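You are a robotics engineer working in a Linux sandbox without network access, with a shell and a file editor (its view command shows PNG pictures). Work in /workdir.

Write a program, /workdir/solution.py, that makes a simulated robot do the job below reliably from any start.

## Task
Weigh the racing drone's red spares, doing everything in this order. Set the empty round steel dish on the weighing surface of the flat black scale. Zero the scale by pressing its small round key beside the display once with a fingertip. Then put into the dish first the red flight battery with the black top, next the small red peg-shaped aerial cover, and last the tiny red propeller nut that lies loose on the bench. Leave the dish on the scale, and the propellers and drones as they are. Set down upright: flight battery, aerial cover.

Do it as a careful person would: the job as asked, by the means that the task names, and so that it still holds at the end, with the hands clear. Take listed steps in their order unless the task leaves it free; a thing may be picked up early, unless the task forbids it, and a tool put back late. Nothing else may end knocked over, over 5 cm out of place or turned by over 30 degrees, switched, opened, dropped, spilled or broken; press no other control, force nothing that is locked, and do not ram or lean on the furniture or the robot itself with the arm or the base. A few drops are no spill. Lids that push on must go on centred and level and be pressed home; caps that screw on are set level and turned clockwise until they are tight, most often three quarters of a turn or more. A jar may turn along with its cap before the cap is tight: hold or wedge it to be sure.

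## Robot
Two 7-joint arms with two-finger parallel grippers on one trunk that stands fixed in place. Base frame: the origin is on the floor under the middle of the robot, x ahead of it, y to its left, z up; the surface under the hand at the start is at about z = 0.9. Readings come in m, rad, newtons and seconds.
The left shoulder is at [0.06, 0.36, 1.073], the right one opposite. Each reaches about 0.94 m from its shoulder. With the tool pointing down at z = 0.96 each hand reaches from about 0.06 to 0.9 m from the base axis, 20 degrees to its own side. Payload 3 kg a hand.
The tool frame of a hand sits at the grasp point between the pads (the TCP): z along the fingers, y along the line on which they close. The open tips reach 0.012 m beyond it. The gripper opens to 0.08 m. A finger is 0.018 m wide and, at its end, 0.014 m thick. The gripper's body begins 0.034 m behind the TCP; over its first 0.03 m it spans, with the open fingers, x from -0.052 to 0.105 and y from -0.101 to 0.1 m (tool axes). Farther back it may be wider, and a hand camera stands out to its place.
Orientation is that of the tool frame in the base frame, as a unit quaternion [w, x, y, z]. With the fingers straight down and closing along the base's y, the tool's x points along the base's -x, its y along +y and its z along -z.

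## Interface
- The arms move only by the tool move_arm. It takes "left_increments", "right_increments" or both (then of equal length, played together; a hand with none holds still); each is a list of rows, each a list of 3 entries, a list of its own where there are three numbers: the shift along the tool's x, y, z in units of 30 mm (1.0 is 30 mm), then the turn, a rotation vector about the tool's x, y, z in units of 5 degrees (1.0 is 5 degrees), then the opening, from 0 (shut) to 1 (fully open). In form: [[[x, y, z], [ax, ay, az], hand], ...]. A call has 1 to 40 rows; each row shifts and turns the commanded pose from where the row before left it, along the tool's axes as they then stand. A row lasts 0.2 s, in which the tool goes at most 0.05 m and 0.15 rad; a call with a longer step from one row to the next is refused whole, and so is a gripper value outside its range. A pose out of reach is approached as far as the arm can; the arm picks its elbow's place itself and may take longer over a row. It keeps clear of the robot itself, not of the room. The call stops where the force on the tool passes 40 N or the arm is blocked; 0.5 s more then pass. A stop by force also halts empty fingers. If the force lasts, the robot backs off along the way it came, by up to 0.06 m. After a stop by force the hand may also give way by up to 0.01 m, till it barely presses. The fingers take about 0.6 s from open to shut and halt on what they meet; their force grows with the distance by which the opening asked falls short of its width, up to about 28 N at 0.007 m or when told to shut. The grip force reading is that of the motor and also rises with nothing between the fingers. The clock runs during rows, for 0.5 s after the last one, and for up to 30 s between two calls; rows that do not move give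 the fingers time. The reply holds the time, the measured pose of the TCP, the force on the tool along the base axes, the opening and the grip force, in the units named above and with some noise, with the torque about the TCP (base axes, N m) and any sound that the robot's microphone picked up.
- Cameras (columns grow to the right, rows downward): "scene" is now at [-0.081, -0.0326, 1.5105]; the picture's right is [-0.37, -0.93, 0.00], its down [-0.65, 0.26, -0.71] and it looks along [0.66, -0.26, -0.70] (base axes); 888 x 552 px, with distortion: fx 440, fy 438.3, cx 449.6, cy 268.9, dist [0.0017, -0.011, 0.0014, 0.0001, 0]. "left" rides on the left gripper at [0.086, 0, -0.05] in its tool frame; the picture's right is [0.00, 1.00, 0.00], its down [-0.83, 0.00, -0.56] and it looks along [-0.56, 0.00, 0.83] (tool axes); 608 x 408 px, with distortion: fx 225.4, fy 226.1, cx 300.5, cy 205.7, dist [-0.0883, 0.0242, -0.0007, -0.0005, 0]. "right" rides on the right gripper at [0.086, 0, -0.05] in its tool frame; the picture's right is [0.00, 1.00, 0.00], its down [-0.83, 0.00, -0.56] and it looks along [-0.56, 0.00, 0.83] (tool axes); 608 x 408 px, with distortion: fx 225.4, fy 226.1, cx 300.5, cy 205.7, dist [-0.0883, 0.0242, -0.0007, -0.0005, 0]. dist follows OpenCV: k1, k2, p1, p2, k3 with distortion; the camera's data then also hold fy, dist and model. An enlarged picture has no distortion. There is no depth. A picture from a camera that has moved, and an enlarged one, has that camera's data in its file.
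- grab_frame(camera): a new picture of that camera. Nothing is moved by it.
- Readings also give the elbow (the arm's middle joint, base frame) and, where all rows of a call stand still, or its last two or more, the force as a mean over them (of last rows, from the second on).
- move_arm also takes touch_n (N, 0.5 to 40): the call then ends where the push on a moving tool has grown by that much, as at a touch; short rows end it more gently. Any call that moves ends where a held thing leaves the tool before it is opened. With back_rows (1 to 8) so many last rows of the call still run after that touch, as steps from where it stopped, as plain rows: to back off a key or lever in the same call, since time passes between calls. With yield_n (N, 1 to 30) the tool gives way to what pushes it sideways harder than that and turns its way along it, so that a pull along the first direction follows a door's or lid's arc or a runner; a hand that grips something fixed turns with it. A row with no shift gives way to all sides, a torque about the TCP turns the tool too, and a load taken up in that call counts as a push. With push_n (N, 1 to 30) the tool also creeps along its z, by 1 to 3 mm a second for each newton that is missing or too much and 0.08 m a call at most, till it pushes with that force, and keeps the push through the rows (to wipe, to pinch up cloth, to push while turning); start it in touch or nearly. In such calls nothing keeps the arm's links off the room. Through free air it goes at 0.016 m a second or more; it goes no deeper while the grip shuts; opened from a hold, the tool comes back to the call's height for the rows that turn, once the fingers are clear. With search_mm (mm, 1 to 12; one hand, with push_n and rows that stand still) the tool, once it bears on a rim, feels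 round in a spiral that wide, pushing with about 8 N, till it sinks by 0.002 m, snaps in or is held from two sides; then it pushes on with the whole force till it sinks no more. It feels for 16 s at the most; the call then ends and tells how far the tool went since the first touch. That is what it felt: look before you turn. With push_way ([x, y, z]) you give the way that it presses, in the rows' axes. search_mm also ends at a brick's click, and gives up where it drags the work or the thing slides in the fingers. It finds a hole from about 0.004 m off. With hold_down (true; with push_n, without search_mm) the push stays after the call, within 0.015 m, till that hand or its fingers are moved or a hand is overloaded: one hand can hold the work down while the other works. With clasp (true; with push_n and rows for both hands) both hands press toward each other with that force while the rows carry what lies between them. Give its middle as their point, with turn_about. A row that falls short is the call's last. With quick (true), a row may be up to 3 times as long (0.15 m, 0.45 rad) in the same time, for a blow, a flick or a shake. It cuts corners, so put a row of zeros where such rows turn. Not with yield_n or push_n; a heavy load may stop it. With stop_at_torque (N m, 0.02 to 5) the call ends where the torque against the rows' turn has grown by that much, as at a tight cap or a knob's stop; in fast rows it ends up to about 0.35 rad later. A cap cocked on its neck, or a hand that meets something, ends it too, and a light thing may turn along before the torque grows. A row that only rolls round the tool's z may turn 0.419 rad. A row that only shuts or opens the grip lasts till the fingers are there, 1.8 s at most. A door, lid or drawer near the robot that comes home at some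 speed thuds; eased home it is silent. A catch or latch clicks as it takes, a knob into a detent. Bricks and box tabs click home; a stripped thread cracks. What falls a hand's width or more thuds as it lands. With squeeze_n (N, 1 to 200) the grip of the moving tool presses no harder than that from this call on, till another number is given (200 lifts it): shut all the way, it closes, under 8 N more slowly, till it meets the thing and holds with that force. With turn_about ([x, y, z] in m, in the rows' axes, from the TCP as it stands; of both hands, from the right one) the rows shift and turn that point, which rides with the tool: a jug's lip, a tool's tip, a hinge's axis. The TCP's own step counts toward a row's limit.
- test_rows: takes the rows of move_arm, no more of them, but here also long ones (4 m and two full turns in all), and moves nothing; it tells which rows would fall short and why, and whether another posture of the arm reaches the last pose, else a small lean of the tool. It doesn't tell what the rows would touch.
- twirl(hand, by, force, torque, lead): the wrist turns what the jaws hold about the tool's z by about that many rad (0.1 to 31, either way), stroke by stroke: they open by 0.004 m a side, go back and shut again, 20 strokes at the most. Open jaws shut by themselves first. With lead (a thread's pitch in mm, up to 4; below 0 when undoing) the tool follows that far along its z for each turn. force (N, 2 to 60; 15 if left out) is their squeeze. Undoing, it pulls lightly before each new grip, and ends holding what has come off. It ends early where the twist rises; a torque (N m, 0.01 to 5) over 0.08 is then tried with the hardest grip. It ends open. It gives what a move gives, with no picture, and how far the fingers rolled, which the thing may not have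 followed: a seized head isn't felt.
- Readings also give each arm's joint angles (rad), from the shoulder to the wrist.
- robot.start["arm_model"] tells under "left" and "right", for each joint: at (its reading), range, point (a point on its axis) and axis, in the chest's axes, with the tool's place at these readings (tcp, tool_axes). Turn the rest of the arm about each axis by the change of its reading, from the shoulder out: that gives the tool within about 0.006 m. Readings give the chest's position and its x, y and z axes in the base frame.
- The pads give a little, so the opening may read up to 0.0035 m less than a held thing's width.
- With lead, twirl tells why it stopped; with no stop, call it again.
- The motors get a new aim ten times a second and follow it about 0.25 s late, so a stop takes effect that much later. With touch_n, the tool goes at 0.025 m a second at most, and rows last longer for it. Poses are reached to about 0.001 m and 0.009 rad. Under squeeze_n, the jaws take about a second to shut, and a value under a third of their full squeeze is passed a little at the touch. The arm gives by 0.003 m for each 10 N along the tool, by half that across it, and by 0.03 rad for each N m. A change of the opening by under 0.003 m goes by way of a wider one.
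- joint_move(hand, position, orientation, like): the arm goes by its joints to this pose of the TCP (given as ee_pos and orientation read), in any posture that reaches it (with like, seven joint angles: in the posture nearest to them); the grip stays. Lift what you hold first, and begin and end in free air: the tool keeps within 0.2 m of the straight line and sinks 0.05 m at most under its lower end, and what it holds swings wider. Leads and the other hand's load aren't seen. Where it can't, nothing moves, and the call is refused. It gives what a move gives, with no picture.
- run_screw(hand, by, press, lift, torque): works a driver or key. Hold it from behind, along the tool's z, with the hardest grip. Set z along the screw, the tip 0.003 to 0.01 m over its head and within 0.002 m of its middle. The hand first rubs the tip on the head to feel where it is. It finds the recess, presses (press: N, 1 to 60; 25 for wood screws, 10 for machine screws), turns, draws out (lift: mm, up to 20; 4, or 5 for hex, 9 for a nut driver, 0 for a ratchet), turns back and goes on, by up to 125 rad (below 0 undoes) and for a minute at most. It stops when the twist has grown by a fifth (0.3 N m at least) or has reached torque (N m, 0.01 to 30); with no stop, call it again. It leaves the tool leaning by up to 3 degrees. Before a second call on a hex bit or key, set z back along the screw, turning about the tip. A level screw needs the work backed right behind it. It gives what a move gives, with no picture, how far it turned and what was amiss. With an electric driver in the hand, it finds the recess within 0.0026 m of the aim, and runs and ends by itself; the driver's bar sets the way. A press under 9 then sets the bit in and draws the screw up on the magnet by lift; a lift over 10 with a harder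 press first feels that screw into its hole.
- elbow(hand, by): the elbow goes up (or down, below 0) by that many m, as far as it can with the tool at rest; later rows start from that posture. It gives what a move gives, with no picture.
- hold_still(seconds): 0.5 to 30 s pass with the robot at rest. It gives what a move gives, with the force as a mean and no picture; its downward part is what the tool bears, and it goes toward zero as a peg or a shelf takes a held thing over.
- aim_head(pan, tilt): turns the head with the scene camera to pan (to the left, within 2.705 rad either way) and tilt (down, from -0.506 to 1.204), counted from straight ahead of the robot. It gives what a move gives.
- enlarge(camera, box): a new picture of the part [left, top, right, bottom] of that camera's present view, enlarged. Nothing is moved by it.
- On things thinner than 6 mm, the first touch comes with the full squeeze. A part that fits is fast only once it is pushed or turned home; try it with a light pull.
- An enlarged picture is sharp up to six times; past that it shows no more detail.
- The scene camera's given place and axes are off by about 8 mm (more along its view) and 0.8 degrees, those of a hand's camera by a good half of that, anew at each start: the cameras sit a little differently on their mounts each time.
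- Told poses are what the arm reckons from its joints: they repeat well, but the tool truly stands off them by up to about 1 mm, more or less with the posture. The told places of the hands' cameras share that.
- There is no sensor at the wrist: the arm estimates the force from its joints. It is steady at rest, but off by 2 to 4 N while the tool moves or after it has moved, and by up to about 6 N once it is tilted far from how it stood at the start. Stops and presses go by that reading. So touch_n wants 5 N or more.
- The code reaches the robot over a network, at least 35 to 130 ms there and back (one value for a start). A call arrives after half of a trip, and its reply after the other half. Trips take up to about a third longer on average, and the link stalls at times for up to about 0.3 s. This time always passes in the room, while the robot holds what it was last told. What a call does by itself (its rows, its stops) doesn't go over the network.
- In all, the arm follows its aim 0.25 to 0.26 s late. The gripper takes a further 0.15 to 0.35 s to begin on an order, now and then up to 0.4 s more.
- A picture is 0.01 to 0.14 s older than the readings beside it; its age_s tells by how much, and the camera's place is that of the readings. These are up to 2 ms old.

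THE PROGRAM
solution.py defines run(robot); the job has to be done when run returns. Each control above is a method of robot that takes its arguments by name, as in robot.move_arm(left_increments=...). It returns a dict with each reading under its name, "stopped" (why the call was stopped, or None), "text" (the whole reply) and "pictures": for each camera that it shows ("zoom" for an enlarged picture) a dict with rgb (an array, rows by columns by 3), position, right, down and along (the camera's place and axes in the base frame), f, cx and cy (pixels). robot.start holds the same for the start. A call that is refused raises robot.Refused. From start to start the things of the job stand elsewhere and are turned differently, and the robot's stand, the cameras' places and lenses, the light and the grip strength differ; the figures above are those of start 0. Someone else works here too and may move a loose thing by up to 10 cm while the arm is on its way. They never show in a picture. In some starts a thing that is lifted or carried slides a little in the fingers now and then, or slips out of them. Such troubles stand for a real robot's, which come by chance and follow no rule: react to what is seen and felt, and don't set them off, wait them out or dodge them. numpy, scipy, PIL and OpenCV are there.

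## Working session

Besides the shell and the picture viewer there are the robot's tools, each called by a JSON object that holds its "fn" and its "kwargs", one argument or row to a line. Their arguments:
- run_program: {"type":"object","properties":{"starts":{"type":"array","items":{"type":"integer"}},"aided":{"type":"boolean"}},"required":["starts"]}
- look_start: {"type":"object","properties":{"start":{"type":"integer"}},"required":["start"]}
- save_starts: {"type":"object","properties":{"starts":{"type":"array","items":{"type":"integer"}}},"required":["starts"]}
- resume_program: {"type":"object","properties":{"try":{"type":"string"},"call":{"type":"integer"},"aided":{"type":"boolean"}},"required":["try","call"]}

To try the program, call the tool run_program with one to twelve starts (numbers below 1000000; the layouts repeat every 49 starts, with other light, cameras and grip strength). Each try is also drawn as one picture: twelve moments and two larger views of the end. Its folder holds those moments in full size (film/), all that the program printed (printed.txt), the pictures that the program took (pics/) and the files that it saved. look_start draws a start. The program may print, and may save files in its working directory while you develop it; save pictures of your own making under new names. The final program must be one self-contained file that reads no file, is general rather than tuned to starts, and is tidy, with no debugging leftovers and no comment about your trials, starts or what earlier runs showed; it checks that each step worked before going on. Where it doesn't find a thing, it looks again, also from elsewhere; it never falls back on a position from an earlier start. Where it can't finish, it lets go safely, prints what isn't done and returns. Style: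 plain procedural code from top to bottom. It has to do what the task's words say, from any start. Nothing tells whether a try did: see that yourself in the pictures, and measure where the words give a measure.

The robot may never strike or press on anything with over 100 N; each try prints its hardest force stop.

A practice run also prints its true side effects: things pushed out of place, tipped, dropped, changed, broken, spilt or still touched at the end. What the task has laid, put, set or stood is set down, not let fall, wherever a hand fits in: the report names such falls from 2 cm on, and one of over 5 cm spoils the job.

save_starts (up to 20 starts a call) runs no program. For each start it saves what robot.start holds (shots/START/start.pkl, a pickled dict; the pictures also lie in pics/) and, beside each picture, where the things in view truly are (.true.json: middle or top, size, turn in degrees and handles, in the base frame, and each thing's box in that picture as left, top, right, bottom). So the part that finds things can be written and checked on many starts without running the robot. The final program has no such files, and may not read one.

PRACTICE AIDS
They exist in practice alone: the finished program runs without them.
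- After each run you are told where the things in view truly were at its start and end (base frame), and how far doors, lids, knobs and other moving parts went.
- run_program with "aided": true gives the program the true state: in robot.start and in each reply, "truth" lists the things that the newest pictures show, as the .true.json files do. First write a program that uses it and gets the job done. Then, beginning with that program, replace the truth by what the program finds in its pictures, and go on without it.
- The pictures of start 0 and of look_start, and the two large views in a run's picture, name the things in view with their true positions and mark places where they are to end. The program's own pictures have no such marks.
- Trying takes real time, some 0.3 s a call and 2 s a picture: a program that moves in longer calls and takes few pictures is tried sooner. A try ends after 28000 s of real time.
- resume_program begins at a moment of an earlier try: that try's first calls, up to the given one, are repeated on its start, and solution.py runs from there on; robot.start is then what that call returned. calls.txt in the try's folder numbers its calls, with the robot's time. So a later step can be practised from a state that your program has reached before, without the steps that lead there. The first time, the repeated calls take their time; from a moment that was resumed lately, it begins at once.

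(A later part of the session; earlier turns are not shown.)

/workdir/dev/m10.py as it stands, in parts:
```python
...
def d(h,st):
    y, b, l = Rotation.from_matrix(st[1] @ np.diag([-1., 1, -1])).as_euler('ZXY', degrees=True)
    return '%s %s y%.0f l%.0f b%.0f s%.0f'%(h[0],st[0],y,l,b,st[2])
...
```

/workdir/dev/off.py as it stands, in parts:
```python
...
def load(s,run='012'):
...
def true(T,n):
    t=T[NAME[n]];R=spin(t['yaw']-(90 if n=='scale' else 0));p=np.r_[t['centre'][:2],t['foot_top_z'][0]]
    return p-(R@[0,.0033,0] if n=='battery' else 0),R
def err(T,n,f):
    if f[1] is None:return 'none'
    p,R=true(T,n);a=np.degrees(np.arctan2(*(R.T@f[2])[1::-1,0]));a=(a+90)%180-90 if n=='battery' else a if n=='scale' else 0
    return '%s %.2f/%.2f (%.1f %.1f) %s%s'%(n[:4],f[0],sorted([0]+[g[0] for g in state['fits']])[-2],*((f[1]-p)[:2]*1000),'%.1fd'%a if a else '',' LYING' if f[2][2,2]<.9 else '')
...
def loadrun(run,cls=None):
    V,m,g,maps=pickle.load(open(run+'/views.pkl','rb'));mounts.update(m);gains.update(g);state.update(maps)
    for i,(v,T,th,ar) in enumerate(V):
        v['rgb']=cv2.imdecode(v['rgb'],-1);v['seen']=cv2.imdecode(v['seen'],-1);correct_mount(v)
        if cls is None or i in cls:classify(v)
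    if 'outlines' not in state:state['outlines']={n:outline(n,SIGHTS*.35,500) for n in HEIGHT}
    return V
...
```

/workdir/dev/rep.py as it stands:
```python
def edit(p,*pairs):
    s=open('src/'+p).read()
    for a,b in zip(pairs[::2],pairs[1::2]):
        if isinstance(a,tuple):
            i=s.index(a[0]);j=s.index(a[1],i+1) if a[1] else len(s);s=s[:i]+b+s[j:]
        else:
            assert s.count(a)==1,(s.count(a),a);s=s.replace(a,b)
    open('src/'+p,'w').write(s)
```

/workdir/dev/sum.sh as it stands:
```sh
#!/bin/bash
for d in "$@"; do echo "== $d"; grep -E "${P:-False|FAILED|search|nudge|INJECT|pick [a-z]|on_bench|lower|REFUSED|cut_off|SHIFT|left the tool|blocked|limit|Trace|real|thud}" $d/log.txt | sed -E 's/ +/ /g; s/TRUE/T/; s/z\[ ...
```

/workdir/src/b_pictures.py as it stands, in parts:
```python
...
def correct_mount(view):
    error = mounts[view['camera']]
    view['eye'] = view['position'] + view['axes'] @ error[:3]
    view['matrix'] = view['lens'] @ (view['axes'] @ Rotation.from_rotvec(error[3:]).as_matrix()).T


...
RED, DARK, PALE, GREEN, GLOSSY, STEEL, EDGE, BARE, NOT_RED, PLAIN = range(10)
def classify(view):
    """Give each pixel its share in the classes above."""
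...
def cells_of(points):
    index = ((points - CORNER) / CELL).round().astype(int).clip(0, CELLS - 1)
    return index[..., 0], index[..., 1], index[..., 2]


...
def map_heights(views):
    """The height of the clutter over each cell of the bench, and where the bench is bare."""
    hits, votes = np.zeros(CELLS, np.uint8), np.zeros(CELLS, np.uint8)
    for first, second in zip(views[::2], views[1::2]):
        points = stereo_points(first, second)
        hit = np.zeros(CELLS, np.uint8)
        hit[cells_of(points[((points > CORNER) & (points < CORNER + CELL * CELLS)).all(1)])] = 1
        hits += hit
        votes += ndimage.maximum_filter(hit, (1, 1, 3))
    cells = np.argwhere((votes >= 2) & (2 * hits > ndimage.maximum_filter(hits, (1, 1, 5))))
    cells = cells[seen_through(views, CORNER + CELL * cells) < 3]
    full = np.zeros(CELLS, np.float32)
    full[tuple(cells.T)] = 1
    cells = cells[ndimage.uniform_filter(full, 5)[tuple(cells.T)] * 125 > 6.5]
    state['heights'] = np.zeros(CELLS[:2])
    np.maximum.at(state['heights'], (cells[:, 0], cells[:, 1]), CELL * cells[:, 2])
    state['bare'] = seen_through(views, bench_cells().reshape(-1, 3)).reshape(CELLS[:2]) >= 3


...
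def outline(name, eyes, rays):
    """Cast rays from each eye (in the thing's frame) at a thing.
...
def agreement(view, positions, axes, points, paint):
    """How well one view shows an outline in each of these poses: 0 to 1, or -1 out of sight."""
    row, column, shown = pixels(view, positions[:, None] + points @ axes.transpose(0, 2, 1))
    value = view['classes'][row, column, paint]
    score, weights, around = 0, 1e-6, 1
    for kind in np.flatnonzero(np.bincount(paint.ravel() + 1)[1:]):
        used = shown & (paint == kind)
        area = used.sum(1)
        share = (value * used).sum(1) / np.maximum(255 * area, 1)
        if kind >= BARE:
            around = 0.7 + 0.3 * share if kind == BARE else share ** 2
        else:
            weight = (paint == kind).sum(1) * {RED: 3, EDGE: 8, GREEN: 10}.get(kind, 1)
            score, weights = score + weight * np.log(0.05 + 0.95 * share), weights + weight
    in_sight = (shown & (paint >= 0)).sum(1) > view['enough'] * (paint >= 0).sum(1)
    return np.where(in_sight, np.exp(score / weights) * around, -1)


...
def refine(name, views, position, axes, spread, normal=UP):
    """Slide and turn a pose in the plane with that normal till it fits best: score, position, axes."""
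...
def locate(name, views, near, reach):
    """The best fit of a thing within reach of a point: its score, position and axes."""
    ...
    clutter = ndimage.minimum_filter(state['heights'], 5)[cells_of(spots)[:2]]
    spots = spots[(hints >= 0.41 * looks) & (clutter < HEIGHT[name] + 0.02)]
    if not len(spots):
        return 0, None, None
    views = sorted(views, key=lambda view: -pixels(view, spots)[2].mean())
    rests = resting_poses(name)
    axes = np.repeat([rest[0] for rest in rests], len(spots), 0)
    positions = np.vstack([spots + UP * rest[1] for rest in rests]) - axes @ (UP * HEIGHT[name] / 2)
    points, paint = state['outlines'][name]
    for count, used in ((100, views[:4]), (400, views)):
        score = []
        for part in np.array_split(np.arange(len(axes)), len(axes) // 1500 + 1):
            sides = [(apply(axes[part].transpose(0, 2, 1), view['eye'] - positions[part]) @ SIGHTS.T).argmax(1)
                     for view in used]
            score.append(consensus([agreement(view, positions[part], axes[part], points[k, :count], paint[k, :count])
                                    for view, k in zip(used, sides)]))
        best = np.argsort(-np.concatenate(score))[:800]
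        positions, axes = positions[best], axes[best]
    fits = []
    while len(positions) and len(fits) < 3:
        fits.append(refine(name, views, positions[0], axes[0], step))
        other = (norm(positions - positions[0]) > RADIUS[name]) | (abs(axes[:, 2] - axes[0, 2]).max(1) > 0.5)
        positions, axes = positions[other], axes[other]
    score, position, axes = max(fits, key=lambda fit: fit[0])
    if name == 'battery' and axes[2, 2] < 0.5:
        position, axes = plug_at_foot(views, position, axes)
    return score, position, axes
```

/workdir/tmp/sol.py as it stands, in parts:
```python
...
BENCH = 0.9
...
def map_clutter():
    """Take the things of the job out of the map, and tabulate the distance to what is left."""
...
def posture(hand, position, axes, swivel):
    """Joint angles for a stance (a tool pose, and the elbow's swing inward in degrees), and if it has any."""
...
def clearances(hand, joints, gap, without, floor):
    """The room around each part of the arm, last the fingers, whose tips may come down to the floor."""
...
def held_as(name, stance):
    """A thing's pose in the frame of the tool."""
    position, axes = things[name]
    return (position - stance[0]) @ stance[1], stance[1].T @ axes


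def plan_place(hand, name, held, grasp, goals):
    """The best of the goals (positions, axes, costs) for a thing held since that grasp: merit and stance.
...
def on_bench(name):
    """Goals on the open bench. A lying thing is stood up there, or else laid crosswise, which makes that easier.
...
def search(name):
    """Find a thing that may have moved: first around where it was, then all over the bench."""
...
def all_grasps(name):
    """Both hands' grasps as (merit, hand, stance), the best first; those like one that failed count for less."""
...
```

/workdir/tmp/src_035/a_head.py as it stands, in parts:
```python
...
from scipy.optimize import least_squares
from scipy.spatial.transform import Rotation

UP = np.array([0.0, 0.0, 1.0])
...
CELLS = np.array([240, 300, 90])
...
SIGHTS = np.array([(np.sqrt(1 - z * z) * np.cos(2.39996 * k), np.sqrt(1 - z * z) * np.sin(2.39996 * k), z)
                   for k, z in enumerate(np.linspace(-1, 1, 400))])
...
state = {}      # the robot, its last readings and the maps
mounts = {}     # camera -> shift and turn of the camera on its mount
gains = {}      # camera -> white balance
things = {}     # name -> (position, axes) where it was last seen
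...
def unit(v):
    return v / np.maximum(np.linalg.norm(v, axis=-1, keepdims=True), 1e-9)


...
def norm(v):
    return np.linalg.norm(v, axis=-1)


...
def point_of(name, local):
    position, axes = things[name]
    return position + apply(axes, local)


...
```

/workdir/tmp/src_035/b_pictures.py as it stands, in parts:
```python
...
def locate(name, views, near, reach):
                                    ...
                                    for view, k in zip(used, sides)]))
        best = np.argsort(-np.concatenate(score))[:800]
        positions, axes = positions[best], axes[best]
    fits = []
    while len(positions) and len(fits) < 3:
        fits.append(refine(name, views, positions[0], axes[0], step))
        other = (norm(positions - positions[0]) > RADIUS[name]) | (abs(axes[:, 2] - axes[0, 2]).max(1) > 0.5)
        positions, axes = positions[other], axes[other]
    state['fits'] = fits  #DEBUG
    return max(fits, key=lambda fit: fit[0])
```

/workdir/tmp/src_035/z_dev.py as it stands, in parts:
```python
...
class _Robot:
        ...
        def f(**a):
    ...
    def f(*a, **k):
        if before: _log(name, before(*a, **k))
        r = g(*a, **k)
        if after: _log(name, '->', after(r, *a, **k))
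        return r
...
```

```bash
cd /workdir; P='accept -> cover|pick|put|nudge|search|SHIFT|left the tool|plan_tr' dev/sum.sh runs/036_start15 | head -48 | cut -c1-150
```

```text
== runs/036_start15
 100 accept -> cover True 0.79 [0.927 0.025 0.914]  yaw 0 T [0.927, 0.024, 0.914] yaw -90.0 tilt 0 foot 0.9
 100 plan_transfer -> cover -1.18 of -1.14
 100 pick cover l [0.9207, 0.0255, 0.9224] y172 l52 b8 s84 [75 8 7 27 20 35 4 5]
 149 accept -> cover True 0.86 [0.927 0.024 0.914]  yaw 0 T [0.927, 0.024, 0.914] yaw -90.0 tilt 0 foot 0.9
 154 accept -> cover True 0.89 [0.927 0.024 0.914]  yaw 0 T [0.927, 0.024, 0.914] yaw -90.0 tilt 0 foot 0.9
 161 pick -> True
 161 put on_bench
 170 #139 j l [0.8782, 0.1286, 0.9522] y-153 l32 b14 s51 sw46 q4 1.19 gap 0.0118 F [-1.8, 0.2, -1.3] stopped (left hand): the held thing left the tool
 204 put -> False
 204 search cover
 220 accept -> cover False 0.26 [ 0.477 -0.072 0.91 ] z[ 0. -1. -0.2] yaw 92 T [0.924, 0.099, 0.91] yaw -143.0 tilt 101 foot 0.89
 247 accept -> cover False 0.23 [ 0.475 -0.067 0.91 ] z[-0.2 -1. -0.2] yaw 76 T [0.924, 0.099, 0.91] yaw -143.0 tilt 101 foot 0.89
 272 accept -> cover False 0.27 [ 0.386 -0.371 0.91 ] z[ 0.7 0.7 -0.2] yaw -134 T [0.924, 0.099, 0.91] yaw -143.0 tilt 101 foot 0.89
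 298 accept -> cover False 0.36 [ 0.613 -0.159 0.91 ] z[-1. -0.1 -0.2] yaw 7 T [0.924, 0.099, 0.91] yaw -143.0 tilt 101 foot 0.89
 323 accept -> cover False 0.56 [ 0.624 -0.177 0.91 ] z[-0. 1. -0.2] yaw -88 T [0.924, 0.099, 0.91] yaw -143.0 tilt 101 foot 0.89
 342 accept -> cover nothing
 359 accept -> cover nothing
 382 accept -> cover False 0.54 [ 0.896 -0.004 0.91 ] z[ 0.5 -0.8 -0.2] yaw 124 T [0.924, 0.099, 0.91] yaw -143.0 tilt 101 foot 0.89
 408 accept -> cover False 0.37 [ 0.626 -0.16 0.91 ] z[-1. 0.1 -0.2] yaw -4 T [0.924, 0.099, 0.91] yaw -143.0 tilt 101 foot 0.89
 432 accept -> cover True 0.83 [0.923 0.1 0.91 ] z[ 0.3 -0.9 -0.2] yaw 108 T [0.924, 0.099, 0.91] yaw -143.0 tilt 101 foot 0.89
 432 plan_transfer -> cover -0.48 of -0.04
 432 pick cover l [0.9227, 0.1002, 0.916] y-177 l41 b0 s72 [79 20 14 22 54 60 8 4]
 459 accept -> cover True 0.82 [0.924 0.1 0.91 ] z[ 0.2 -1. -0.2] yaw 105 T [0.924, 0.099, 0.91] yaw -143.0 tilt 101 foot 0.89
 465 accept -> cover True 0.81 [0.924 0.1 0.91 ] z[ 0.2 -1. -0.2] yaw 105 T [0.924, 0.099, 0.91] yaw -143.0 tilt 101 foot 0.89
 471 pick -> True
 471 put on_bench
 501 put -> True
 502 accept -> cover True 0.68 [ 0.405 -0.08 0.91 ] z[-0.1 -1. -0.2] yaw 83 T [0.404, -0.08, 0.91] yaw -166.0 tilt 101 foot 0.89
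 502 search cover
 524 accept -> cover True 0.74 [ 0.405 -0.08 0.91 ] z[-0.1 -1. -0.2] yaw 82 T [0.404, -0.08, 0.91] yaw -166.0 tilt 101 foot 0.89
 524 plan_transfer -> cover -0.10 of 1.01
 524 pick cover r [0.4044, -0.0843, 0.9145] y82 l11 b0 s0 [177 254 259 172 116 74 32 6]
 538 accept -> cover True 0.74 [ 0.405 -0.079 0.91 ] z[-0.2 -1. -0.2] yaw 81 T [0.404, -0.08, 0.91] yaw -166.0 tilt 101 foot 0.89
 543 accept -> cover True 0.79 [ 0.405 -0.078 0.91 ] z[-0.1 -1. -0.2] yaw 82 T [0.404, -0.08, 0.91] yaw -166.0 tilt 101 foot 0.89
 549 pick -> True
 549 put on_bench
 561 put -> True
 562 accept -> cover True 0.74 [ 0.405 -0.081 0.91 ] z[ 0.1 -1. -0.2] yaw 98 T [0.404, -0.082, 0.91] yaw -150.0 tilt 101 foot 0.89
 562 search cover
 579 accept -> cover True 0.74 [ 0.405 -0.081 0.91 ] z[ 0.2 -1. -0.2] yaw 99 T [0.404, -0.082, 0.91] yaw -150.0 tilt 101 foot 0.89
 579 plan_transfer -> cover -0.09 of 1.02
 579 pick cover r [0.4056, -0.0859, 0.9146] y99 l12 b0 s0 [177 254 261 169 117 75 35 6]
 588 accept -> cover True 0.74 [ 0.405 -0.081 0.91 ] z[ 0.1 -1. -0.2] yaw 98 T [0.404, -0.082, 0.91] yaw -150.0 tilt 101 foot 0.89
 592 accept -> cover True 0.80 [ 0.404 -0.08 0.91 ] z[ 0.1 -1. -0.2] yaw 97 T [0.404, -0.082, 0.91] yaw -150.0 tilt 101 foot 0.89
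 598 pick -> True
 598 put on_bench
 610 put -> True
```

```bash
cd /workdir; grep -vE 'accept|travel -> ok|plan_tr' runs/036_start26/log.txt | awk '/view 43 /{f=1} f{print} /view 47 /{exit}' | sed -E 's/ +/ /g; s/; the commanded.*//; s/ F \[.*//' | cut -c1-150 | tail -24; echo; grep -vE 'accept|travel -> ok|plan_tr|snap' runs/036_start15/log.txt | awk '($1>=156 && $1<=215)' | sed -E 's/ +/ /g; s/; the commanded.*//; s/ F \[.*\]//' | cut -c1-130; cat dev/m12.py
```

```text
 206 #135 m r [0.3156, 0.074, 0.9534] y-103 l0 b18 s0 sw-1 q4 2.40 gap 0.0026
 207 #136 m r [0.3156, 0.074, 0.9534] y-103 l0 b18 s0 sw-1 q4 2.40 gap 0.0092
 208 #137 m r [0.3156, 0.074, 0.9534] y-103 l0 b18 s0 sw-1 q4 2.40 gap 0.0264
 211 #138 m r [0.3147, 0.0736, 1.0334] y-103 l0 b18 s0 sw4 q4 2.34 gap 0.0264
 211 put -> True
 212 snap -> view 44 right
 212 route -> None z 1.04 [141 227 233 202 131 71 17 53] 
 217 #141 m r [0.4589, 0.0712, 1.0374] y140 l15 b0 s0 sw-4 q4 1.97 gap 0.0264
 218 snap -> view 45 right
 218 read_display -> 0.0495 0.62
 218 route -> None z 1.04 [142 233 217 148 93 59 26 22] 
 223 #144 m r [0.4751, 0.1074, 0.9927] y45 l0 b-0 s0 sw-5 q4 1.86 gap 0.0
 224 #145 m r [0.4753, 0.107, 0.9451] y45 l-0 b0 s0 sw-6 q4 1.91 gap 0.0
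 227 #146 m r [0.475, 0.1073, 0.9317] y45 l-0 b0 s0 sw-6 q4 1.92 gap 0.0
 228 #147 m r [0.4747, 0.1071, 0.9915] y45 l0 b-0 s0 sw-5 q4 1.87 gap 0.0
 228 press_key -> True
 228 route -> None z 1.04 [142 233 217 147 91 58 26 22] 
 232 #148 m r [0.4589, 0.0714, 1.0368] y140 l15 b0 s0 sw-4 q4 1.97 gap 0.0
 233 snap -> view 46 right
 233 read_display -> 0.029 0.61
 233 pick battery r [0.5764, -0.1746, 0.969] y68 l0 b0 s0 [142 230 191 156 138 96 21 57]
 233 route -> None z 1.06 [142 229 218 192 130 75 33 63] 
 238 #151 m r [0.5767, -0.1754, 1.064] y68 l-0 b0 s0 sw-0 q4 2.08 gap 0.0545
 240 snap -> view 47 right

 156 #129 j l [0.9217, 0.0245, 0.9336] y172 l53 b8 s84 sw85 q4 0.62 gap 0.0384 
 157 #130 j l [0.9202, 0.0242, 0.9224] y172 l52 b8 s84 sw85 q4 0.60 gap 0.0384 
 159 #131 m l [0.9207, 0.0252, 0.9232] y172 l52 b8 s84 sw85 q4 0.61 gap 0.021 
 161 #132 j l [0.9215, 0.0251, 0.9428] y172 l53 b8 s84 sw83 q4 0.66 gap 0.0202 
 161 pick -> True
 161 put on_bench
 161 route -> cover z [0.94 0.95 0.95 0.95 0.95 0.95 0.95 0.95 0.96 0.96 0.95 0.95 0.95 0.96 0.96 0.96 0.96 0.96 0.95 0.95 0.95 0.
 164 #133 j l [0.9215, 0.025, 0.945] y172 l53 b8 s84 sw83 q4 0.66 gap 0.0202 
 165 #134 j l [0.9252, 0.0535, 0.9506] y178 l51 b11 s79 sw78 q4 0.75 gap 0.0202 
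 166 #135 j l [0.9233, 0.0779, 0.9515] y-176 l47 b13 s73 sw72 q4 0.84 gap 0.0202 
 166 #136 j l [0.9174, 0.0974, 0.9492] y-169 l43 b14 s68 sw68 q4 0.93 gap 0.0202 
 168 #137 j l [0.9082, 0.1137, 0.9499] y-163 l39 b14 s62 sw64 q4 1.00 gap 0.0202 
 168 #138 j l [0.8947, 0.1235, 0.9507] y-158 l36 b15 s56 sw59 q4 1.09 gap 0.0202 
 170 #139 j l [0.8782, 0.1286, 0.9522] y-153 l32 b14 s51 sw46 q4 1.19 gap 0.0118 stopped (left hand): the held thing left the tool
 170 route -> cover z [0.95 0.95 0.95 0.95 0.95 0.95 0.95 0.95 0.95 0.95 0.95 0.95 0.96 0.96 0.96 0.97 0.97 0.97 0.97 0.96 0.96 0.
 174 #140 j l [0.8784, 0.129, 0.9544] y-153 l32 b14 s51 sw50 q4 1.19 gap 0.0 
 175 #141 j l [0.8666, 0.1219, 0.955] y-153 l33 b15 s51 sw49 q4 1.26 gap 0.0 
 176 #142 j l [0.8417, 0.1105, 0.954] y-153 l33 b15 s51 sw52 q4 1.37 gap 0.0 
 177 #143 j l [0.817, 0.0992, 0.9544] y-154 l33 b15 s50 sw51 q4 1.48 gap 0.0 
 178 #144 j l [0.7922, 0.0871, 0.9518] y-154 l33 b15 s49 sw49 q4 1.58 gap 0.0 
 179 #145 j l [0.7677, 0.0745, 0.9514] y-154 l34 b15 s48 sw47 q4 1.67 gap 0.0 
 180 #146 j l [0.731, 0.0569, 0.9451] y-155 l35 b15 s46 sw50 q4 1.77 gap 0.0 
 181 #147 j l [0.7065, 0.0453, 0.9544] y-156 l36 b14 s44 sw46 q4 1.85 gap 0.0 
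 182 #148 j l [0.6689, 0.0276, 0.9551] y-157 l37 b14 s41 sw43 q4 1.97 gap 0.0 
 183 #149 j l [0.6563, 0.0214, 0.9541] y-157 l37 b13 s40 sw35 q4 2.03 gap 0.0 
 184 #150 j l [0.6444, 0.0158, 0.9542] y-158 l37 b14 s39 sw38 q4 2.05 gap 0.0 
 185 #151 j l [0.632, 0.0087, 0.9512] y-159 l38 b13 s37 sw38 q4 2.08 gap 0.0 
 186 #152 j l [0.6203, 0.0037, 0.9575] y-159 l39 b13 s36 sw37 q4 2.12 gap 0.0 
 187 #153 j l [0.6074, -0.0035, 0.96] y-160 l39 b13 s35 sw36 q4 2.15 gap 0.0 
 188 #154 j l [0.6011, -0.0055, 0.9639] y-160 l40 b13 s34 sw32 q4 2.18 gap 0.0 
 189 #155 j l [0.5957, -0.0086, 0.9663] y-160 l40 b13 s33 sw33 q4 2.18 gap 0.0 
 190 #156 j l [0.5897, -0.0119, 0.9662] y-161 l40 b13 s32 sw33 q4 2.20 gap 0.0 
 191 #157 j l [0.583, -0.0146, 0.9663] y-161 l40 b13 s32 sw33 q4 2.21 gap 0.0 
 192 #158 j l [0.5762, -0.0178, 0.9662] y-161 l40 b13 s31 sw32 q4 2.22 gap 0.0 
 193 #159 j l [0.5706, -0.0212, 0.963] y-162 l41 b12 s30 sw28 q4 2.21 gap 0.0 
 194 #160 j l [0.5648, -0.0241, 0.9602] y-162 l41 b12 s29 sw29 q4 2.22 gap 0.0 
 195 #161 j l [0.5576, -0.0273, 0.9512] y-162 l42 b12 s28 sw29 q4 2.23 gap 0.0 
 196 #162 j l [0.5462, -0.0331, 0.9516] y-163 l42 b12 s26 sw26 q4 2.22 gap 0.0 
 197 #163 j l [0.5328, -0.0386, 0.9514] y-164 l43 b11 s25 sw26 q4 2.23 gap 0.0 
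 198 #164 j l [0.5215, -0.0443, 0.9485] y-164 l44 b11 s23 sw22 q4 2.22 gap 0.0 
 199 #165 j l [0.5088, -0.0509, 0.9483] y-165 l44 b11 s21 sw21 q4 2.23 gap 0.0 
 200 #166 j l [0.4964, -0.0568, 0.9451] y-166 l45 b11 s19 sw20 q4 2.24 gap 0.0 
 201 #167 j l [0.4714, -0.068, 0.9486] y-168 l47 b10 s14 sw17 q4 2.25 gap 0.0 
 202 #168 j l [0.4595, -0.075, 0.9479] y-168 l48 b10 s12 sw11 q4 2.25 gap 0.0 
 204 #169 m l [0.3973, -0.1045, 0.9424] y-173 l52 b8 s0 sw9 q4 2.27 gap 0.0 
 204 travel -> FAILED l [0.3976, -0.1048, 0.9422] y-173 l52 b8 s0
 204 put -> False
 204 search cover
 204 route -> None z 1.02 [157 218 219 143 145 104 52 15] 
 207 #170 m l [0.3833, -0.1036, 1.0207] y-180 l15 b-0 s0 sw2 q4 2.19 gap 0.0 
 208 route -> None z 1.02 [158 219 207 206 221 155 89 55] 
from m10 import *
for r in sys.argv[1:]:
    V=loadrun('runs/'+r,[]);things.clear();things.update(next(v[2] for v in V if len(v[2])==5));map_clutter();print(r)
    n='cover';G=all_grasps(n);m,h,st=plan_transfer(n,G,on_bench(n));held=held_as(n,st);print(d(h,st),posture(h,*st)[0])
    S,C=open_spots(n)
    for s,c in zip(S,C):
        m2,s2=plan_place(h,n,held,st,standing(s[None],[0.],15))
        print(s[:2],'cost %.2f merit %.2f'%(c,m2),s2 and (d(h,s2),'roll %.1f'%(posture(h,*s2)[0][6]-posture(h,*st)[0][6]),np.round(1000*clearances(h,posture(h,*s2)[0],.034,n,BENCH))))
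    H=state['heights'];im=cv2.applyColorMap((255*np.sqrt(H/.3).clip(0,1)).astype(np.uint8),cv2.COLORMAP_TURBO);im[(H==0)&state['bare']]=200
    im=cv2.resize(im,None,fx=4,fy=4,interpolation=0)
    for s in S:cv2.circle(im,tuple((4*(s-CORNER)/CELL).astype(int)[1::-1].tolist()),4,(0,0,255),-1)
    for k in things:cv2.circle(im,tuple((4*(things[k][0]-CORNER)/CELL).astype(int)[1::-1].tolist()),int(RADIUS[k]*1000),(0,0,0),1)
    cv2.imwrite('tmp/map.png',im[::-1,::-1])
```

```bash
cd /workdir; grep -vE 'travel -> ok' runs/036_start26/log.txt | awk '$1>=125 && $1<=200' | sed -E 's/ +/ /g; s/; the commanded.*//; s/ s0 sw.* gap/ gap/; s/z\[0. 0. 1.\] yaw 0//' | cut -c1-140; python - <<'E'
import pickle
V=pickle.load(open('runs/036_start26/views.pkl','rb'))[0]
for i in range(33,48):
    T=V[i][1];print(i,T['survey drone front left motor']['now'],T['large clockwise propeller']['yaw'],T['survey drone']['centre'],end=' | ')
E
```

```text
 143 #104 m r [0.3906, -0.1583, 1.0283] y22 l0 b-17 gap 0.03 F [-0.5, -1.8, 2.7] 
 144 snap -> view 34 right
 144 accept -> dish True 0.67 [ 0.417 -0.221 0.921]  TRUE [0.42, -0.22, 0.921] yaw -90.0 tilt 0 foot 0.9
 144 SHIFT steel parts dish [0.42, -0.22, 0.921] [0.495, -0.249, 0.921] 0
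 147 #107 m r [0.3911, -0.1576, 0.9798] y22 l0 b-17 gap 0.03 F [0.2, -1.7, 3.0] 
 148 snap -> view 35 right
 148 pick -> False
 148 search dish
 148 route -> None z 1.02 [129 219 250 169 151 116 37 20] 
 156 #110 m r [0.3967, -0.2216, 1.0189] y180 l15 b-0 gap 0.03 F [-1.4, -1.1, 1.7] 
 157 snap -> view 36 right
 157 route -> None z 1.02 [129 219 250 169 150 114 52 48] 
 163 #113 m r [0.4201, -0.2014, 1.0193] y80 l15 b0 gap 0.03 F [-0.8, -1.4, 0.4] 
 164 snap -> view 37 right
 164 route -> None z 1.02 [138 226 241 193 167 111 60 74] 
 168 #116 m r [0.4369, -0.221, 1.02] y-0 l15 b-0 gap 0.03 F [-1.4, -0.8, 1.5] 
 169 snap -> view 38 right
 169 snap -> view 39 scene
 169 accept -> dish True 0.56 [ 0.492 -0.253 0.921]  TRUE [0.495, -0.249, 0.921] yaw -98.0 tilt 0 foot 0.9
 169 plan_transfer -> dish 1.01 of 1.01
 169 pick dish r [0.4498, -0.1983, 0.93] y-142 l0 b17 s0 [141 227 221 94 93 96 23 10]
 169 route -> None z 1.03 [138 225 241 187 169 107 49 61] 
 179 #120 m r [0.4501, -0.199, 1.0299] y-142 l-0 b17 gap 0.03 F [0.4, -1.4, 3.7] 
 180 snap -> view 40 right
 180 accept -> dish True 0.66 [ 0.494 -0.25 0.921]  TRUE [0.495, -0.249, 0.921] yaw -98.0 tilt 0 foot 0.9
 184 #123 m r [0.4526, -0.1948, 0.9796] y-142 l0 b17 gap 0.03 F [0.1, -0.9, 2.2] 
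 185 snap -> view 41 right
 185 accept -> dish True 0.61 [ 0.495 -0.25 0.921]  TRUE [0.495, -0.249, 0.921] yaw -98.0 tilt 0 foot 0.9
 188 #126 m r [0.4532, -0.1947, 0.9296] y-142 l-0 b17 gap 0.03 F [0.5, -0.5, 0.8] 
 189 #127 m r [0.4531, -0.1957, 0.9312] y-143 l0 b17 gap 0.0036 F [-2.6, -3.7, 6.0] 
 190 #128 m r [0.4533, -0.1961, 0.9322] y-143 l0 b17 gap 0.0036 F [-0.1, -3.2, 3.0] 
 191 #129 m r [0.4527, -0.1949, 0.9331] y-143 l0 b17 gap 0.0033 F [2.0, -1.7, 2.8] 
 192 #130 m r [0.4522, -0.1945, 0.9633] y-142 l0 b17 gap 0.0033 F [0.9, -0.6, -2.5] 
 192 pick -> True
 192 put on_scale
 192 route -> dish z [1.05 1.05 1.05 1.03 0.98 0.98 0.98 0.98 0.98] [137 225 258 203 160 136 64 44] 16
 200 #131 m r [0.3155, 0.0735, 0.9798] y-103 l0 b18 gap 0.0026 F [0.2, -2.3, -3.1] 
 200 lower [142 229 258 187 151 128 62 24]
33 0.0 -22.0 [0.461, -0.478, 1.004] | 34 0.0 -22.0 [0.461, -0.478, 1.004] | 35 0.0 -22.0 [0.461, -0.478, 1.004] | 36 0.0 -22.0 [0.461, -0.478, 1.004] | 37 0.0 -22.0 [0.461, -0.478, 1.004] | 38 0.0 -22.0 [0.461, -0.478, 1.004] | 39 0.0 -22.0 [0.461, -0.478, 1.004] | 40 0.0 -22.0 [0.461, -0.478, 1.004] | 41 0.0 -22.0 [0.461, -0.478, 1.004] | 42 0.0 -22.0 [0.461, -0.478, 1.004] | 43 0.0 -22.0 [0.461, -0.478, 1.004] | 44 0.0 -22.0 [0.461, -0.478, 1.004] | 45 0.0 -22.0 [0.461, -0.478, 1.004] | 46 0.0 -22.0 [0.461, -0.478, 1.004] | 47 -41.0 -62.0 [0.461, -0.478, 1.004] | 
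```

```bash
cd /workdir; cat > tmp/e.py <<'E'
import sys;sys.path.insert(0,'dev')
from rep import edit
edit('b_pictures.py',("    full = np.zeros(CELLS, np.float32)","    state['heights'] = np.zeros"),
"    cells = cells[KDTree(cells).query_ball_point(cells, 2, np.inf, return_length=True) > 6]\n")
edit('a_head.py',"from scipy.spatial.transform","from scipy.spatial import KDTree\nfrom scipy.spatial.transform")
E
python tmp/e.py; cat > dev/m19.py <<'E'
# collect battery-in-dish view sets
from off import *
import re
cases=[]
for r in sorted(glob.glob('runs/0[23][0-9]_*')):
    if r[5:8]<'028' or r.endswith('035_start7'):continue
    try:V,m,g,maps=pickle.load(open(r+'/views.pkl','rb'))
    except Exception:continue
    ids=[]
    for l in open(r+'/log.txt'):
        k=re.search(r'snap -> view (\d+)',l)
        if k:ids.append(int(k[1]))
        if 'accept -> battery' in l and 'tilt 0 foot 0.932' in l and ids:
            cases.append((r[5:],ids,[V[i][0] for i in ids],V[ids[-1]][1],V[ids[0]][2],m,g))
        if 'accept' in l or 'put ->' in l or 'read_display' in l:ids=[]
pickle.dump(cases,open('tmp/bat.pkl','wb'));print(len(cases))
E
python dev/m19.py; cat > dev/m20.py <<'E'
from off import *
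import inspect
state['outlines']={'battery':outline('battery',SIGHTS*.35,500)};state['heights']=np.zeros(CELLS[:2])
src0=inspect.getsource(agreement)
W="(paint == kind).sum(1) * {RED: 3, EDGE: 8, GREEN: 10}.get(kind, 1)"
var={'now':src0,'soft':src0.replace('share ** 2','share'),
 'sqrt':src0.replace('share ** 2','share').replace(W,'np.sqrt(%s)'%W),
 'sqrt5':src0.replace('share ** 2','share**.5').replace(W,'np.sqrt(%s)'%W)}
var={k:var[k] for k in sys.argv[1:]}
res={k:[] for k in var}
for r,ids,views,T,th,m,g in pickle.load(open('tmp/bat.pkl','rb')):
    mounts.update(m);gains.update(g);things.update(th);views=[dict(v) for v in views]
    for v in views:v['rgb']=cv2.imdecode(v['rgb'],-1);v['seen']=cv2.imdecode(v['seen'],-1);correct_mount(v);classify(v)
    p,R=true(T,'battery');c=point_of('dish',UP*.014)
    for k,s in var.items():
        exec(s,sol.__dict__)
        t=refine('battery',views,p,R,.003);f=locate('battery',views,c+.035*unit(c-p),.02)
        res[k].append((len(ids),t[0],norm(t[1]-p),f[0] if f[1] is not None and norm(f[1]-p)>.012 else 0))
for k,a in res.items():
    a=np.array(a)
    for nm,b in (('one',a[a[:,0]==1]),('many',a[a[:,0]>1])):
        print(k,nm,len(b),'true low',np.sort(b[:,1])[:4].round(2),'med %.2f'%np.median(b[:,1]),'err',(np.sort(b[:,2])[-3:]*1e3).round(),'false top',np.sort(b[:,3])[-4:].round(2),'margin',np.sort(b[:,1]-b[:,3])[:3].round(2))
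E
(python dev/m20.py now soft > tmp/o1.txt &  python dev/m20.py sqrt sqrt5 > tmp/o2.txt; wait); cat tmp/o1.txt tmp/o2.txt
```

```text
98
now one 38 true low [0.27 0.31 0.32 0.33] med 0.49 err [3. 3. 4.] false top [0.29 0.3  0.37 0.44] margin [-0.09  0.24  0.24]
now many 60 true low [0.   0.24 0.29 0.34] med 0.50 err [3. 3. 8.] false top [0.41 0.43 0.43 0.43] margin [-0.27  0.03  0.03]
soft one 38 true low [0.47 0.5  0.51 0.51] med 0.65 err [3. 3. 4.] false top [0.37 0.42 0.43 0.5 ] margin [0.01 0.3  0.31]
soft many 60 true low [0.   0.48 0.5  0.52] med 0.64 err [3. 6. 7.] false top [0.49 0.49 0.49 0.5 ] margin [-0.34  0.13  0.14]
sqrt one 38 true low [0.47 0.49 0.5  0.5 ] med 0.64 err [3. 4. 4.] false top [0.35 0.37 0.4  0.46] margin [0.03 0.34 0.37]
sqrt many 60 true low [0.   0.43 0.45 0.51] med 0.64 err [2. 2. 7.] false top [0.47 0.47 0.49 0.5 ] margin [-0.36  0.1   0.14]
sqrt5 one 38 true low [0.6  0.6  0.61 0.61] med 0.72 err [3. 3. 3.] false top [0.42 0.43 0.5  0.5 ] margin [0.11 0.33 0.34]
sqrt5 many 60 true low [0.   0.57 0.64 0.64] med 0.73 err [3. 3. 6.] false top [0.52 0.54 0.54 0.55] margin [-0.43  0.16  0.18]
```

```bash
cd /workdir; cat > tmp/e.py <<'E'
import sys;sys.path.insert(0,'dev')
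from rep import edit
edit('b_pictures.py',"around = 0.7 + 0.3 * share if kind == BARE else share ** 2","around = {BARE: 0.7 + 0.3 * share, NOT_RED: share ** 2, PLAIN: np.sqrt(share)}[kind]",
"""{RED: 3, EDGE: 8, GREEN: 10}.get(kind, 1)
""","""{RED: 3, EDGE: 8, GREEN: 10}.get(kind, 1)
            weight = np.sqrt(weight) if kind in (RED, DARK, PALE) else weight
""",
"    score, position, axes = max(fits","    state['fits'] = fits  #DEBUG\n    score, position, axes = max(fits")
E
python tmp/e.py; cat > dev/m21.py <<'E'
from off import *
import re
for r in sys.argv[1:]:
    L=open('runs/'+r+'/log.txt').read()
    close=[int(a) for a in re.findall(r'view (\d+) (?:right|left)\n +\d+ accept -> battery .*tilt 0 foot 0.9\n',L) if int(a)>33]
    V=loadrun('runs/'+r,[0,1]+list(range(2,34,2))+close);views=[v[0] for v in V[:34]];things.update(V[34][2])
    pickle_raw=state['heights']
    f=locate('battery',views[:2]+views[2::2],np.array([.62,0,.9]),.45);e=err(V[33][1],'battery',f)
    i,j,_=cells_of(f[1]);state['heights'][i-16:i+16,j-16:j+16]=.3
    g=locate('battery',views[:2]+views[2::2],np.array([.62,0,.9]),.45)
    state['fits']=[f]
    print(r,e,'false %.2f'%g[0],[err(V[i][1],'battery',refine('battery',[V[i][0]],*V[i][2]['battery'],.003))[5:].replace('/0.00','') for i in close[:2]])
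E
(python dev/m21.py 036_start{15,19,20,21,24} > tmp/o1.txt &  python dev/m21.py 036_start{26,27,44} 035_start{13,16} > tmp/o2.txt; wait); cat tmp/o1.txt tmp/o2.txt
```

```text
036_start15 batt 0.78/0.44 (1.3 1.3) -0.3d false 0.44 []
036_start19 batt 0.78/0.41 (0.5 1.4) 0.0d false 0.40 ['0.81 (-0.5 1.4) 0.0d', '0.82 (-0.5 1.2) 0.0d']
036_start20 batt 0.81/0.63 (-0.4 -1.1) 1.0d false 0.41 ['0.79 (-1.2 -1.3) 1.0d', '0.80 (-1.5 -0.8) 1.0d']
036_start21 batt 0.77/0.56 (1.9 -2.5) 2.6d false 0.39 ['0.77 (0.8 -0.9) -1.0d', '0.79 (0.9 -0.7) 0.1d']
036_start24 batt 0.80/0.63 (-0.9 0.1) -0.1d false 0.39 ['0.86 (-0.0 0.8) -1.5d', '0.76 (1.5 1.8) 0.6d']
036_start26 batt 0.77/0.41 (-2.6 -1.6) 3.2d false 0.41 ['0.62 (-2.1 -2.2) -0.4d', '0.62 (-2.0 -1.4) 1.8d']
036_start27 batt 0.79/0.41 (-0.6 -0.2) 1.9d false 0.41 ['0.87 (-1.3 0.3) -0.9d', '0.88 (-1.0 0.3) 1.2d']
036_start44 batt 0.80/0.40 (0.9 -0.3) -2.3d false 0.41 ['0.80 (1.5 -0.8) 0.5d', '0.80 (1.0 -0.1) -1.6d']
035_start13 batt 0.80/0.41 (-1.1 -0.5) 1.1d false 0.41 ['0.78 (-1.9 0.9) 0.7d', '0.77 (-2.0 0.8) -0.4d']
035_start16 batt 0.75/0.44 (2.4 -1.7) -3.0d false 0.42 ['0.80 (0.1 -1.2) -1.2d', '0.80 (0.6 -2.0) 1.7d']
```

```bash
cd /workdir; grep -E 'snap' runs/036_start15/log.txt | awk '$1==538'; cat dev/m10.py | head -8; cat > tmp/t.py <<'E'
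import sys;sys.path.insert(0,'dev');a=sys.argv[1:];sys.argv=sys.argv[:1]
from m10 import *
import re
L=open('runs/036_start15/log.txt').read();i=int(re.search(r' 538 snap -> view (\d+)',L)[1])
V=loadrun('runs/036_start15',[]);things.update(V[i][2]);map_clutter();state['failed']=[]
n='cover';G=all_grasps(n);goals=on_bench(n);up=[g[goals[1][:,2,2]>.5] for g in goals]
for m,h,st in G[:60:3]:
    m2,s2=plan_place(h,n,held_as(n,st),st,up)
    print('%.2f'%m,d(h,st),'-> %.2f'%m2,s2 and d(h,s2),s2 and np.round(1000*clearances(h,posture(h,*s2)[0],.034,n,BENCH))[3:].astype(int))
E
python tmp/t.py
```

```text
  538 snap -> view 85 right
# offline loaded routes
from off import *
import re;state['failed']=[]
def d(h,st):
    y, b, l = Rotation.from_matrix(st[1] @ np.diag([-1., 1, -1])).as_euler('ZXY', degrees=True)
    return '%s %s y%.0f l%.0f b%.0f s%.0f'%(h[0],st[0],y,l,b,st[2])
def setat(h,st,gap):
    state['readings']={h+'_ee_pos':st[0],h+'_orientation':np.roll(Rotation.from_matrix(st[1]).as_quat(),1),h+'_finger_gap':gap}
1.01 r [ 0.404 -0.084  0.915] y82 l13 b0 s0 -> -3.78 r [ 0.402 -0.078  0.925] y127 l83 b0 s0 [ 49   2  -5 -21   5]
0.98 r [ 0.404 -0.084  0.916] y82 l25 b0 s0 -> -5.68 r [ 0.678 -0.257  0.925] y127 l95 b-0 s0 [-40 -45 -44 -35  13]
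0.90 l [ 0.404 -0.084  0.914] y-98 l5 b0 s0 -> -8.50 l [ 0.405 -0.078  0.924] y-128 l-65 b0 s0 [ 97  38  17 -54  12]
0.84 l [ 0.404 -0.084  0.916] y82 l25 b0 s0 -> -5.73 l [ 0.407 -0.079  0.925] y22 l95 b-0 s0 [ 44 -43 -41 -35   0]
0.77 r [ 0.404 -0.084  0.915] y-98 l15 b0 s0 -> -6.37 r [ 0.81  -0.222  0.925] y-38 l-55 b0 s0 [-10  36  25 -35  11]
0.72 r [ 0.405 -0.08   0.913] y-30 l-1 b0 s0 -> -8.84 r [ 0.68  -0.257  0.92 ] y-57 l-46 b-61 s0 [ 40  33   7 -58   6]
0.71 r [ 0.405 -0.08   0.914] y-30 l-6 b0 s0 -> -9.01 r [ 0.678 -0.257  0.92 ] y-13 l-51 b-61 s0 [ 43  -2 -45 -59   6]
0.71 r [ 0.405 -0.08   0.914] y133 l4 b0 s0 -> -7.48 r [ 0.678 -0.257  0.92 ] y150 l64 b47 s0 [ 36  -2 -48 -48   6]
0.70 r [ 0.405 -0.08   0.915] y158 l13 b0 s0 -> -9.63 r [ 0.676 -0.257  0.92 ] y-163 l46 b66 s0 [ 23  -7 -31 -64   6]
0.70 r [ 0.405 -0.08   0.914] y118 l-5 b0 s0 -> -4.49 r [ 0.68  -0.256  0.92 ] y111 l61 b34 s0 [ 39  32  -3 -27   6]
0.69 r [ 0.405 -0.08   0.914] y-60 l7 b0 s0 -> -6.24 r [ 0.679 -0.257  0.92 ] y-53 l-59 b-35 s0 [ 26  15 -30 -39   6]
0.67 r [ 0.405 -0.08   0.914] y-64 l8 b-0 s0 -> -6.43 r [ 0.679 -0.256  0.92 ] y-55 l-58 b-32 s0 [ 29  15 -29 -40   6]
0.62 l [ 0.405 -0.08   0.914] y-63 l-4 b0 s0 -> -8.84 l [ 0.407 -0.078  0.92 ] y-129 l-70 b-33 s0 [ 91   8 -10 -56   6]
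0.62 l [ 0.405 -0.08   0.913] y-32 l0 b0 s0 -> -8.87 l [ 0.406 -0.078  0.92 ] y-105 l-48 b-60 s0 [102  19 -25 -57   6]
0.61 l [ 0.405 -0.08   0.914] y138 l9 b0 s0 -> -8.80 l [ 0.402 -0.083  0.92 ] y-101 l65 b52 s0 [ 51  22   9 -54   3]
0.61 l [ 0.405 -0.08   0.914] y-39 l5 b0 s0 -> -7.90 l [ 0.406 -0.077  0.92 ] y-98 l-49 b-54 s0 [ 92  27 -29 -50   6]
0.60 l [ 0.405 -0.08   0.914] y160 l11 b0 s0 -> -10.03 l [ 0.401 -0.083  0.92 ] y-85 l41 b67 s0 [ 58  29  14 -63   6]
0.60 l [ 0.405 -0.08   0.915] y-40 l-16 b0 s0 -> -9.15 l [ 0.409 -0.079  0.921] y-144 l-71 b-53 s0 [ 86   3 -34 -58   6]
0.58 r [ 0.405 -0.08   0.915] y-36 l-18 b0 s0 -> -9.30 r [ 0.679 -0.255  0.921] y-50 l-69 b-56 s0 [ -7   2 -27 -61   6]
0.56 r [ 0.404 -0.078  0.915] y-63 l17 b0 s0 -> -4.50 r [ 0.676 -0.256  0.919] y-40 l-49 b-33 s0 [ 47  11 -31 -26   6]
```

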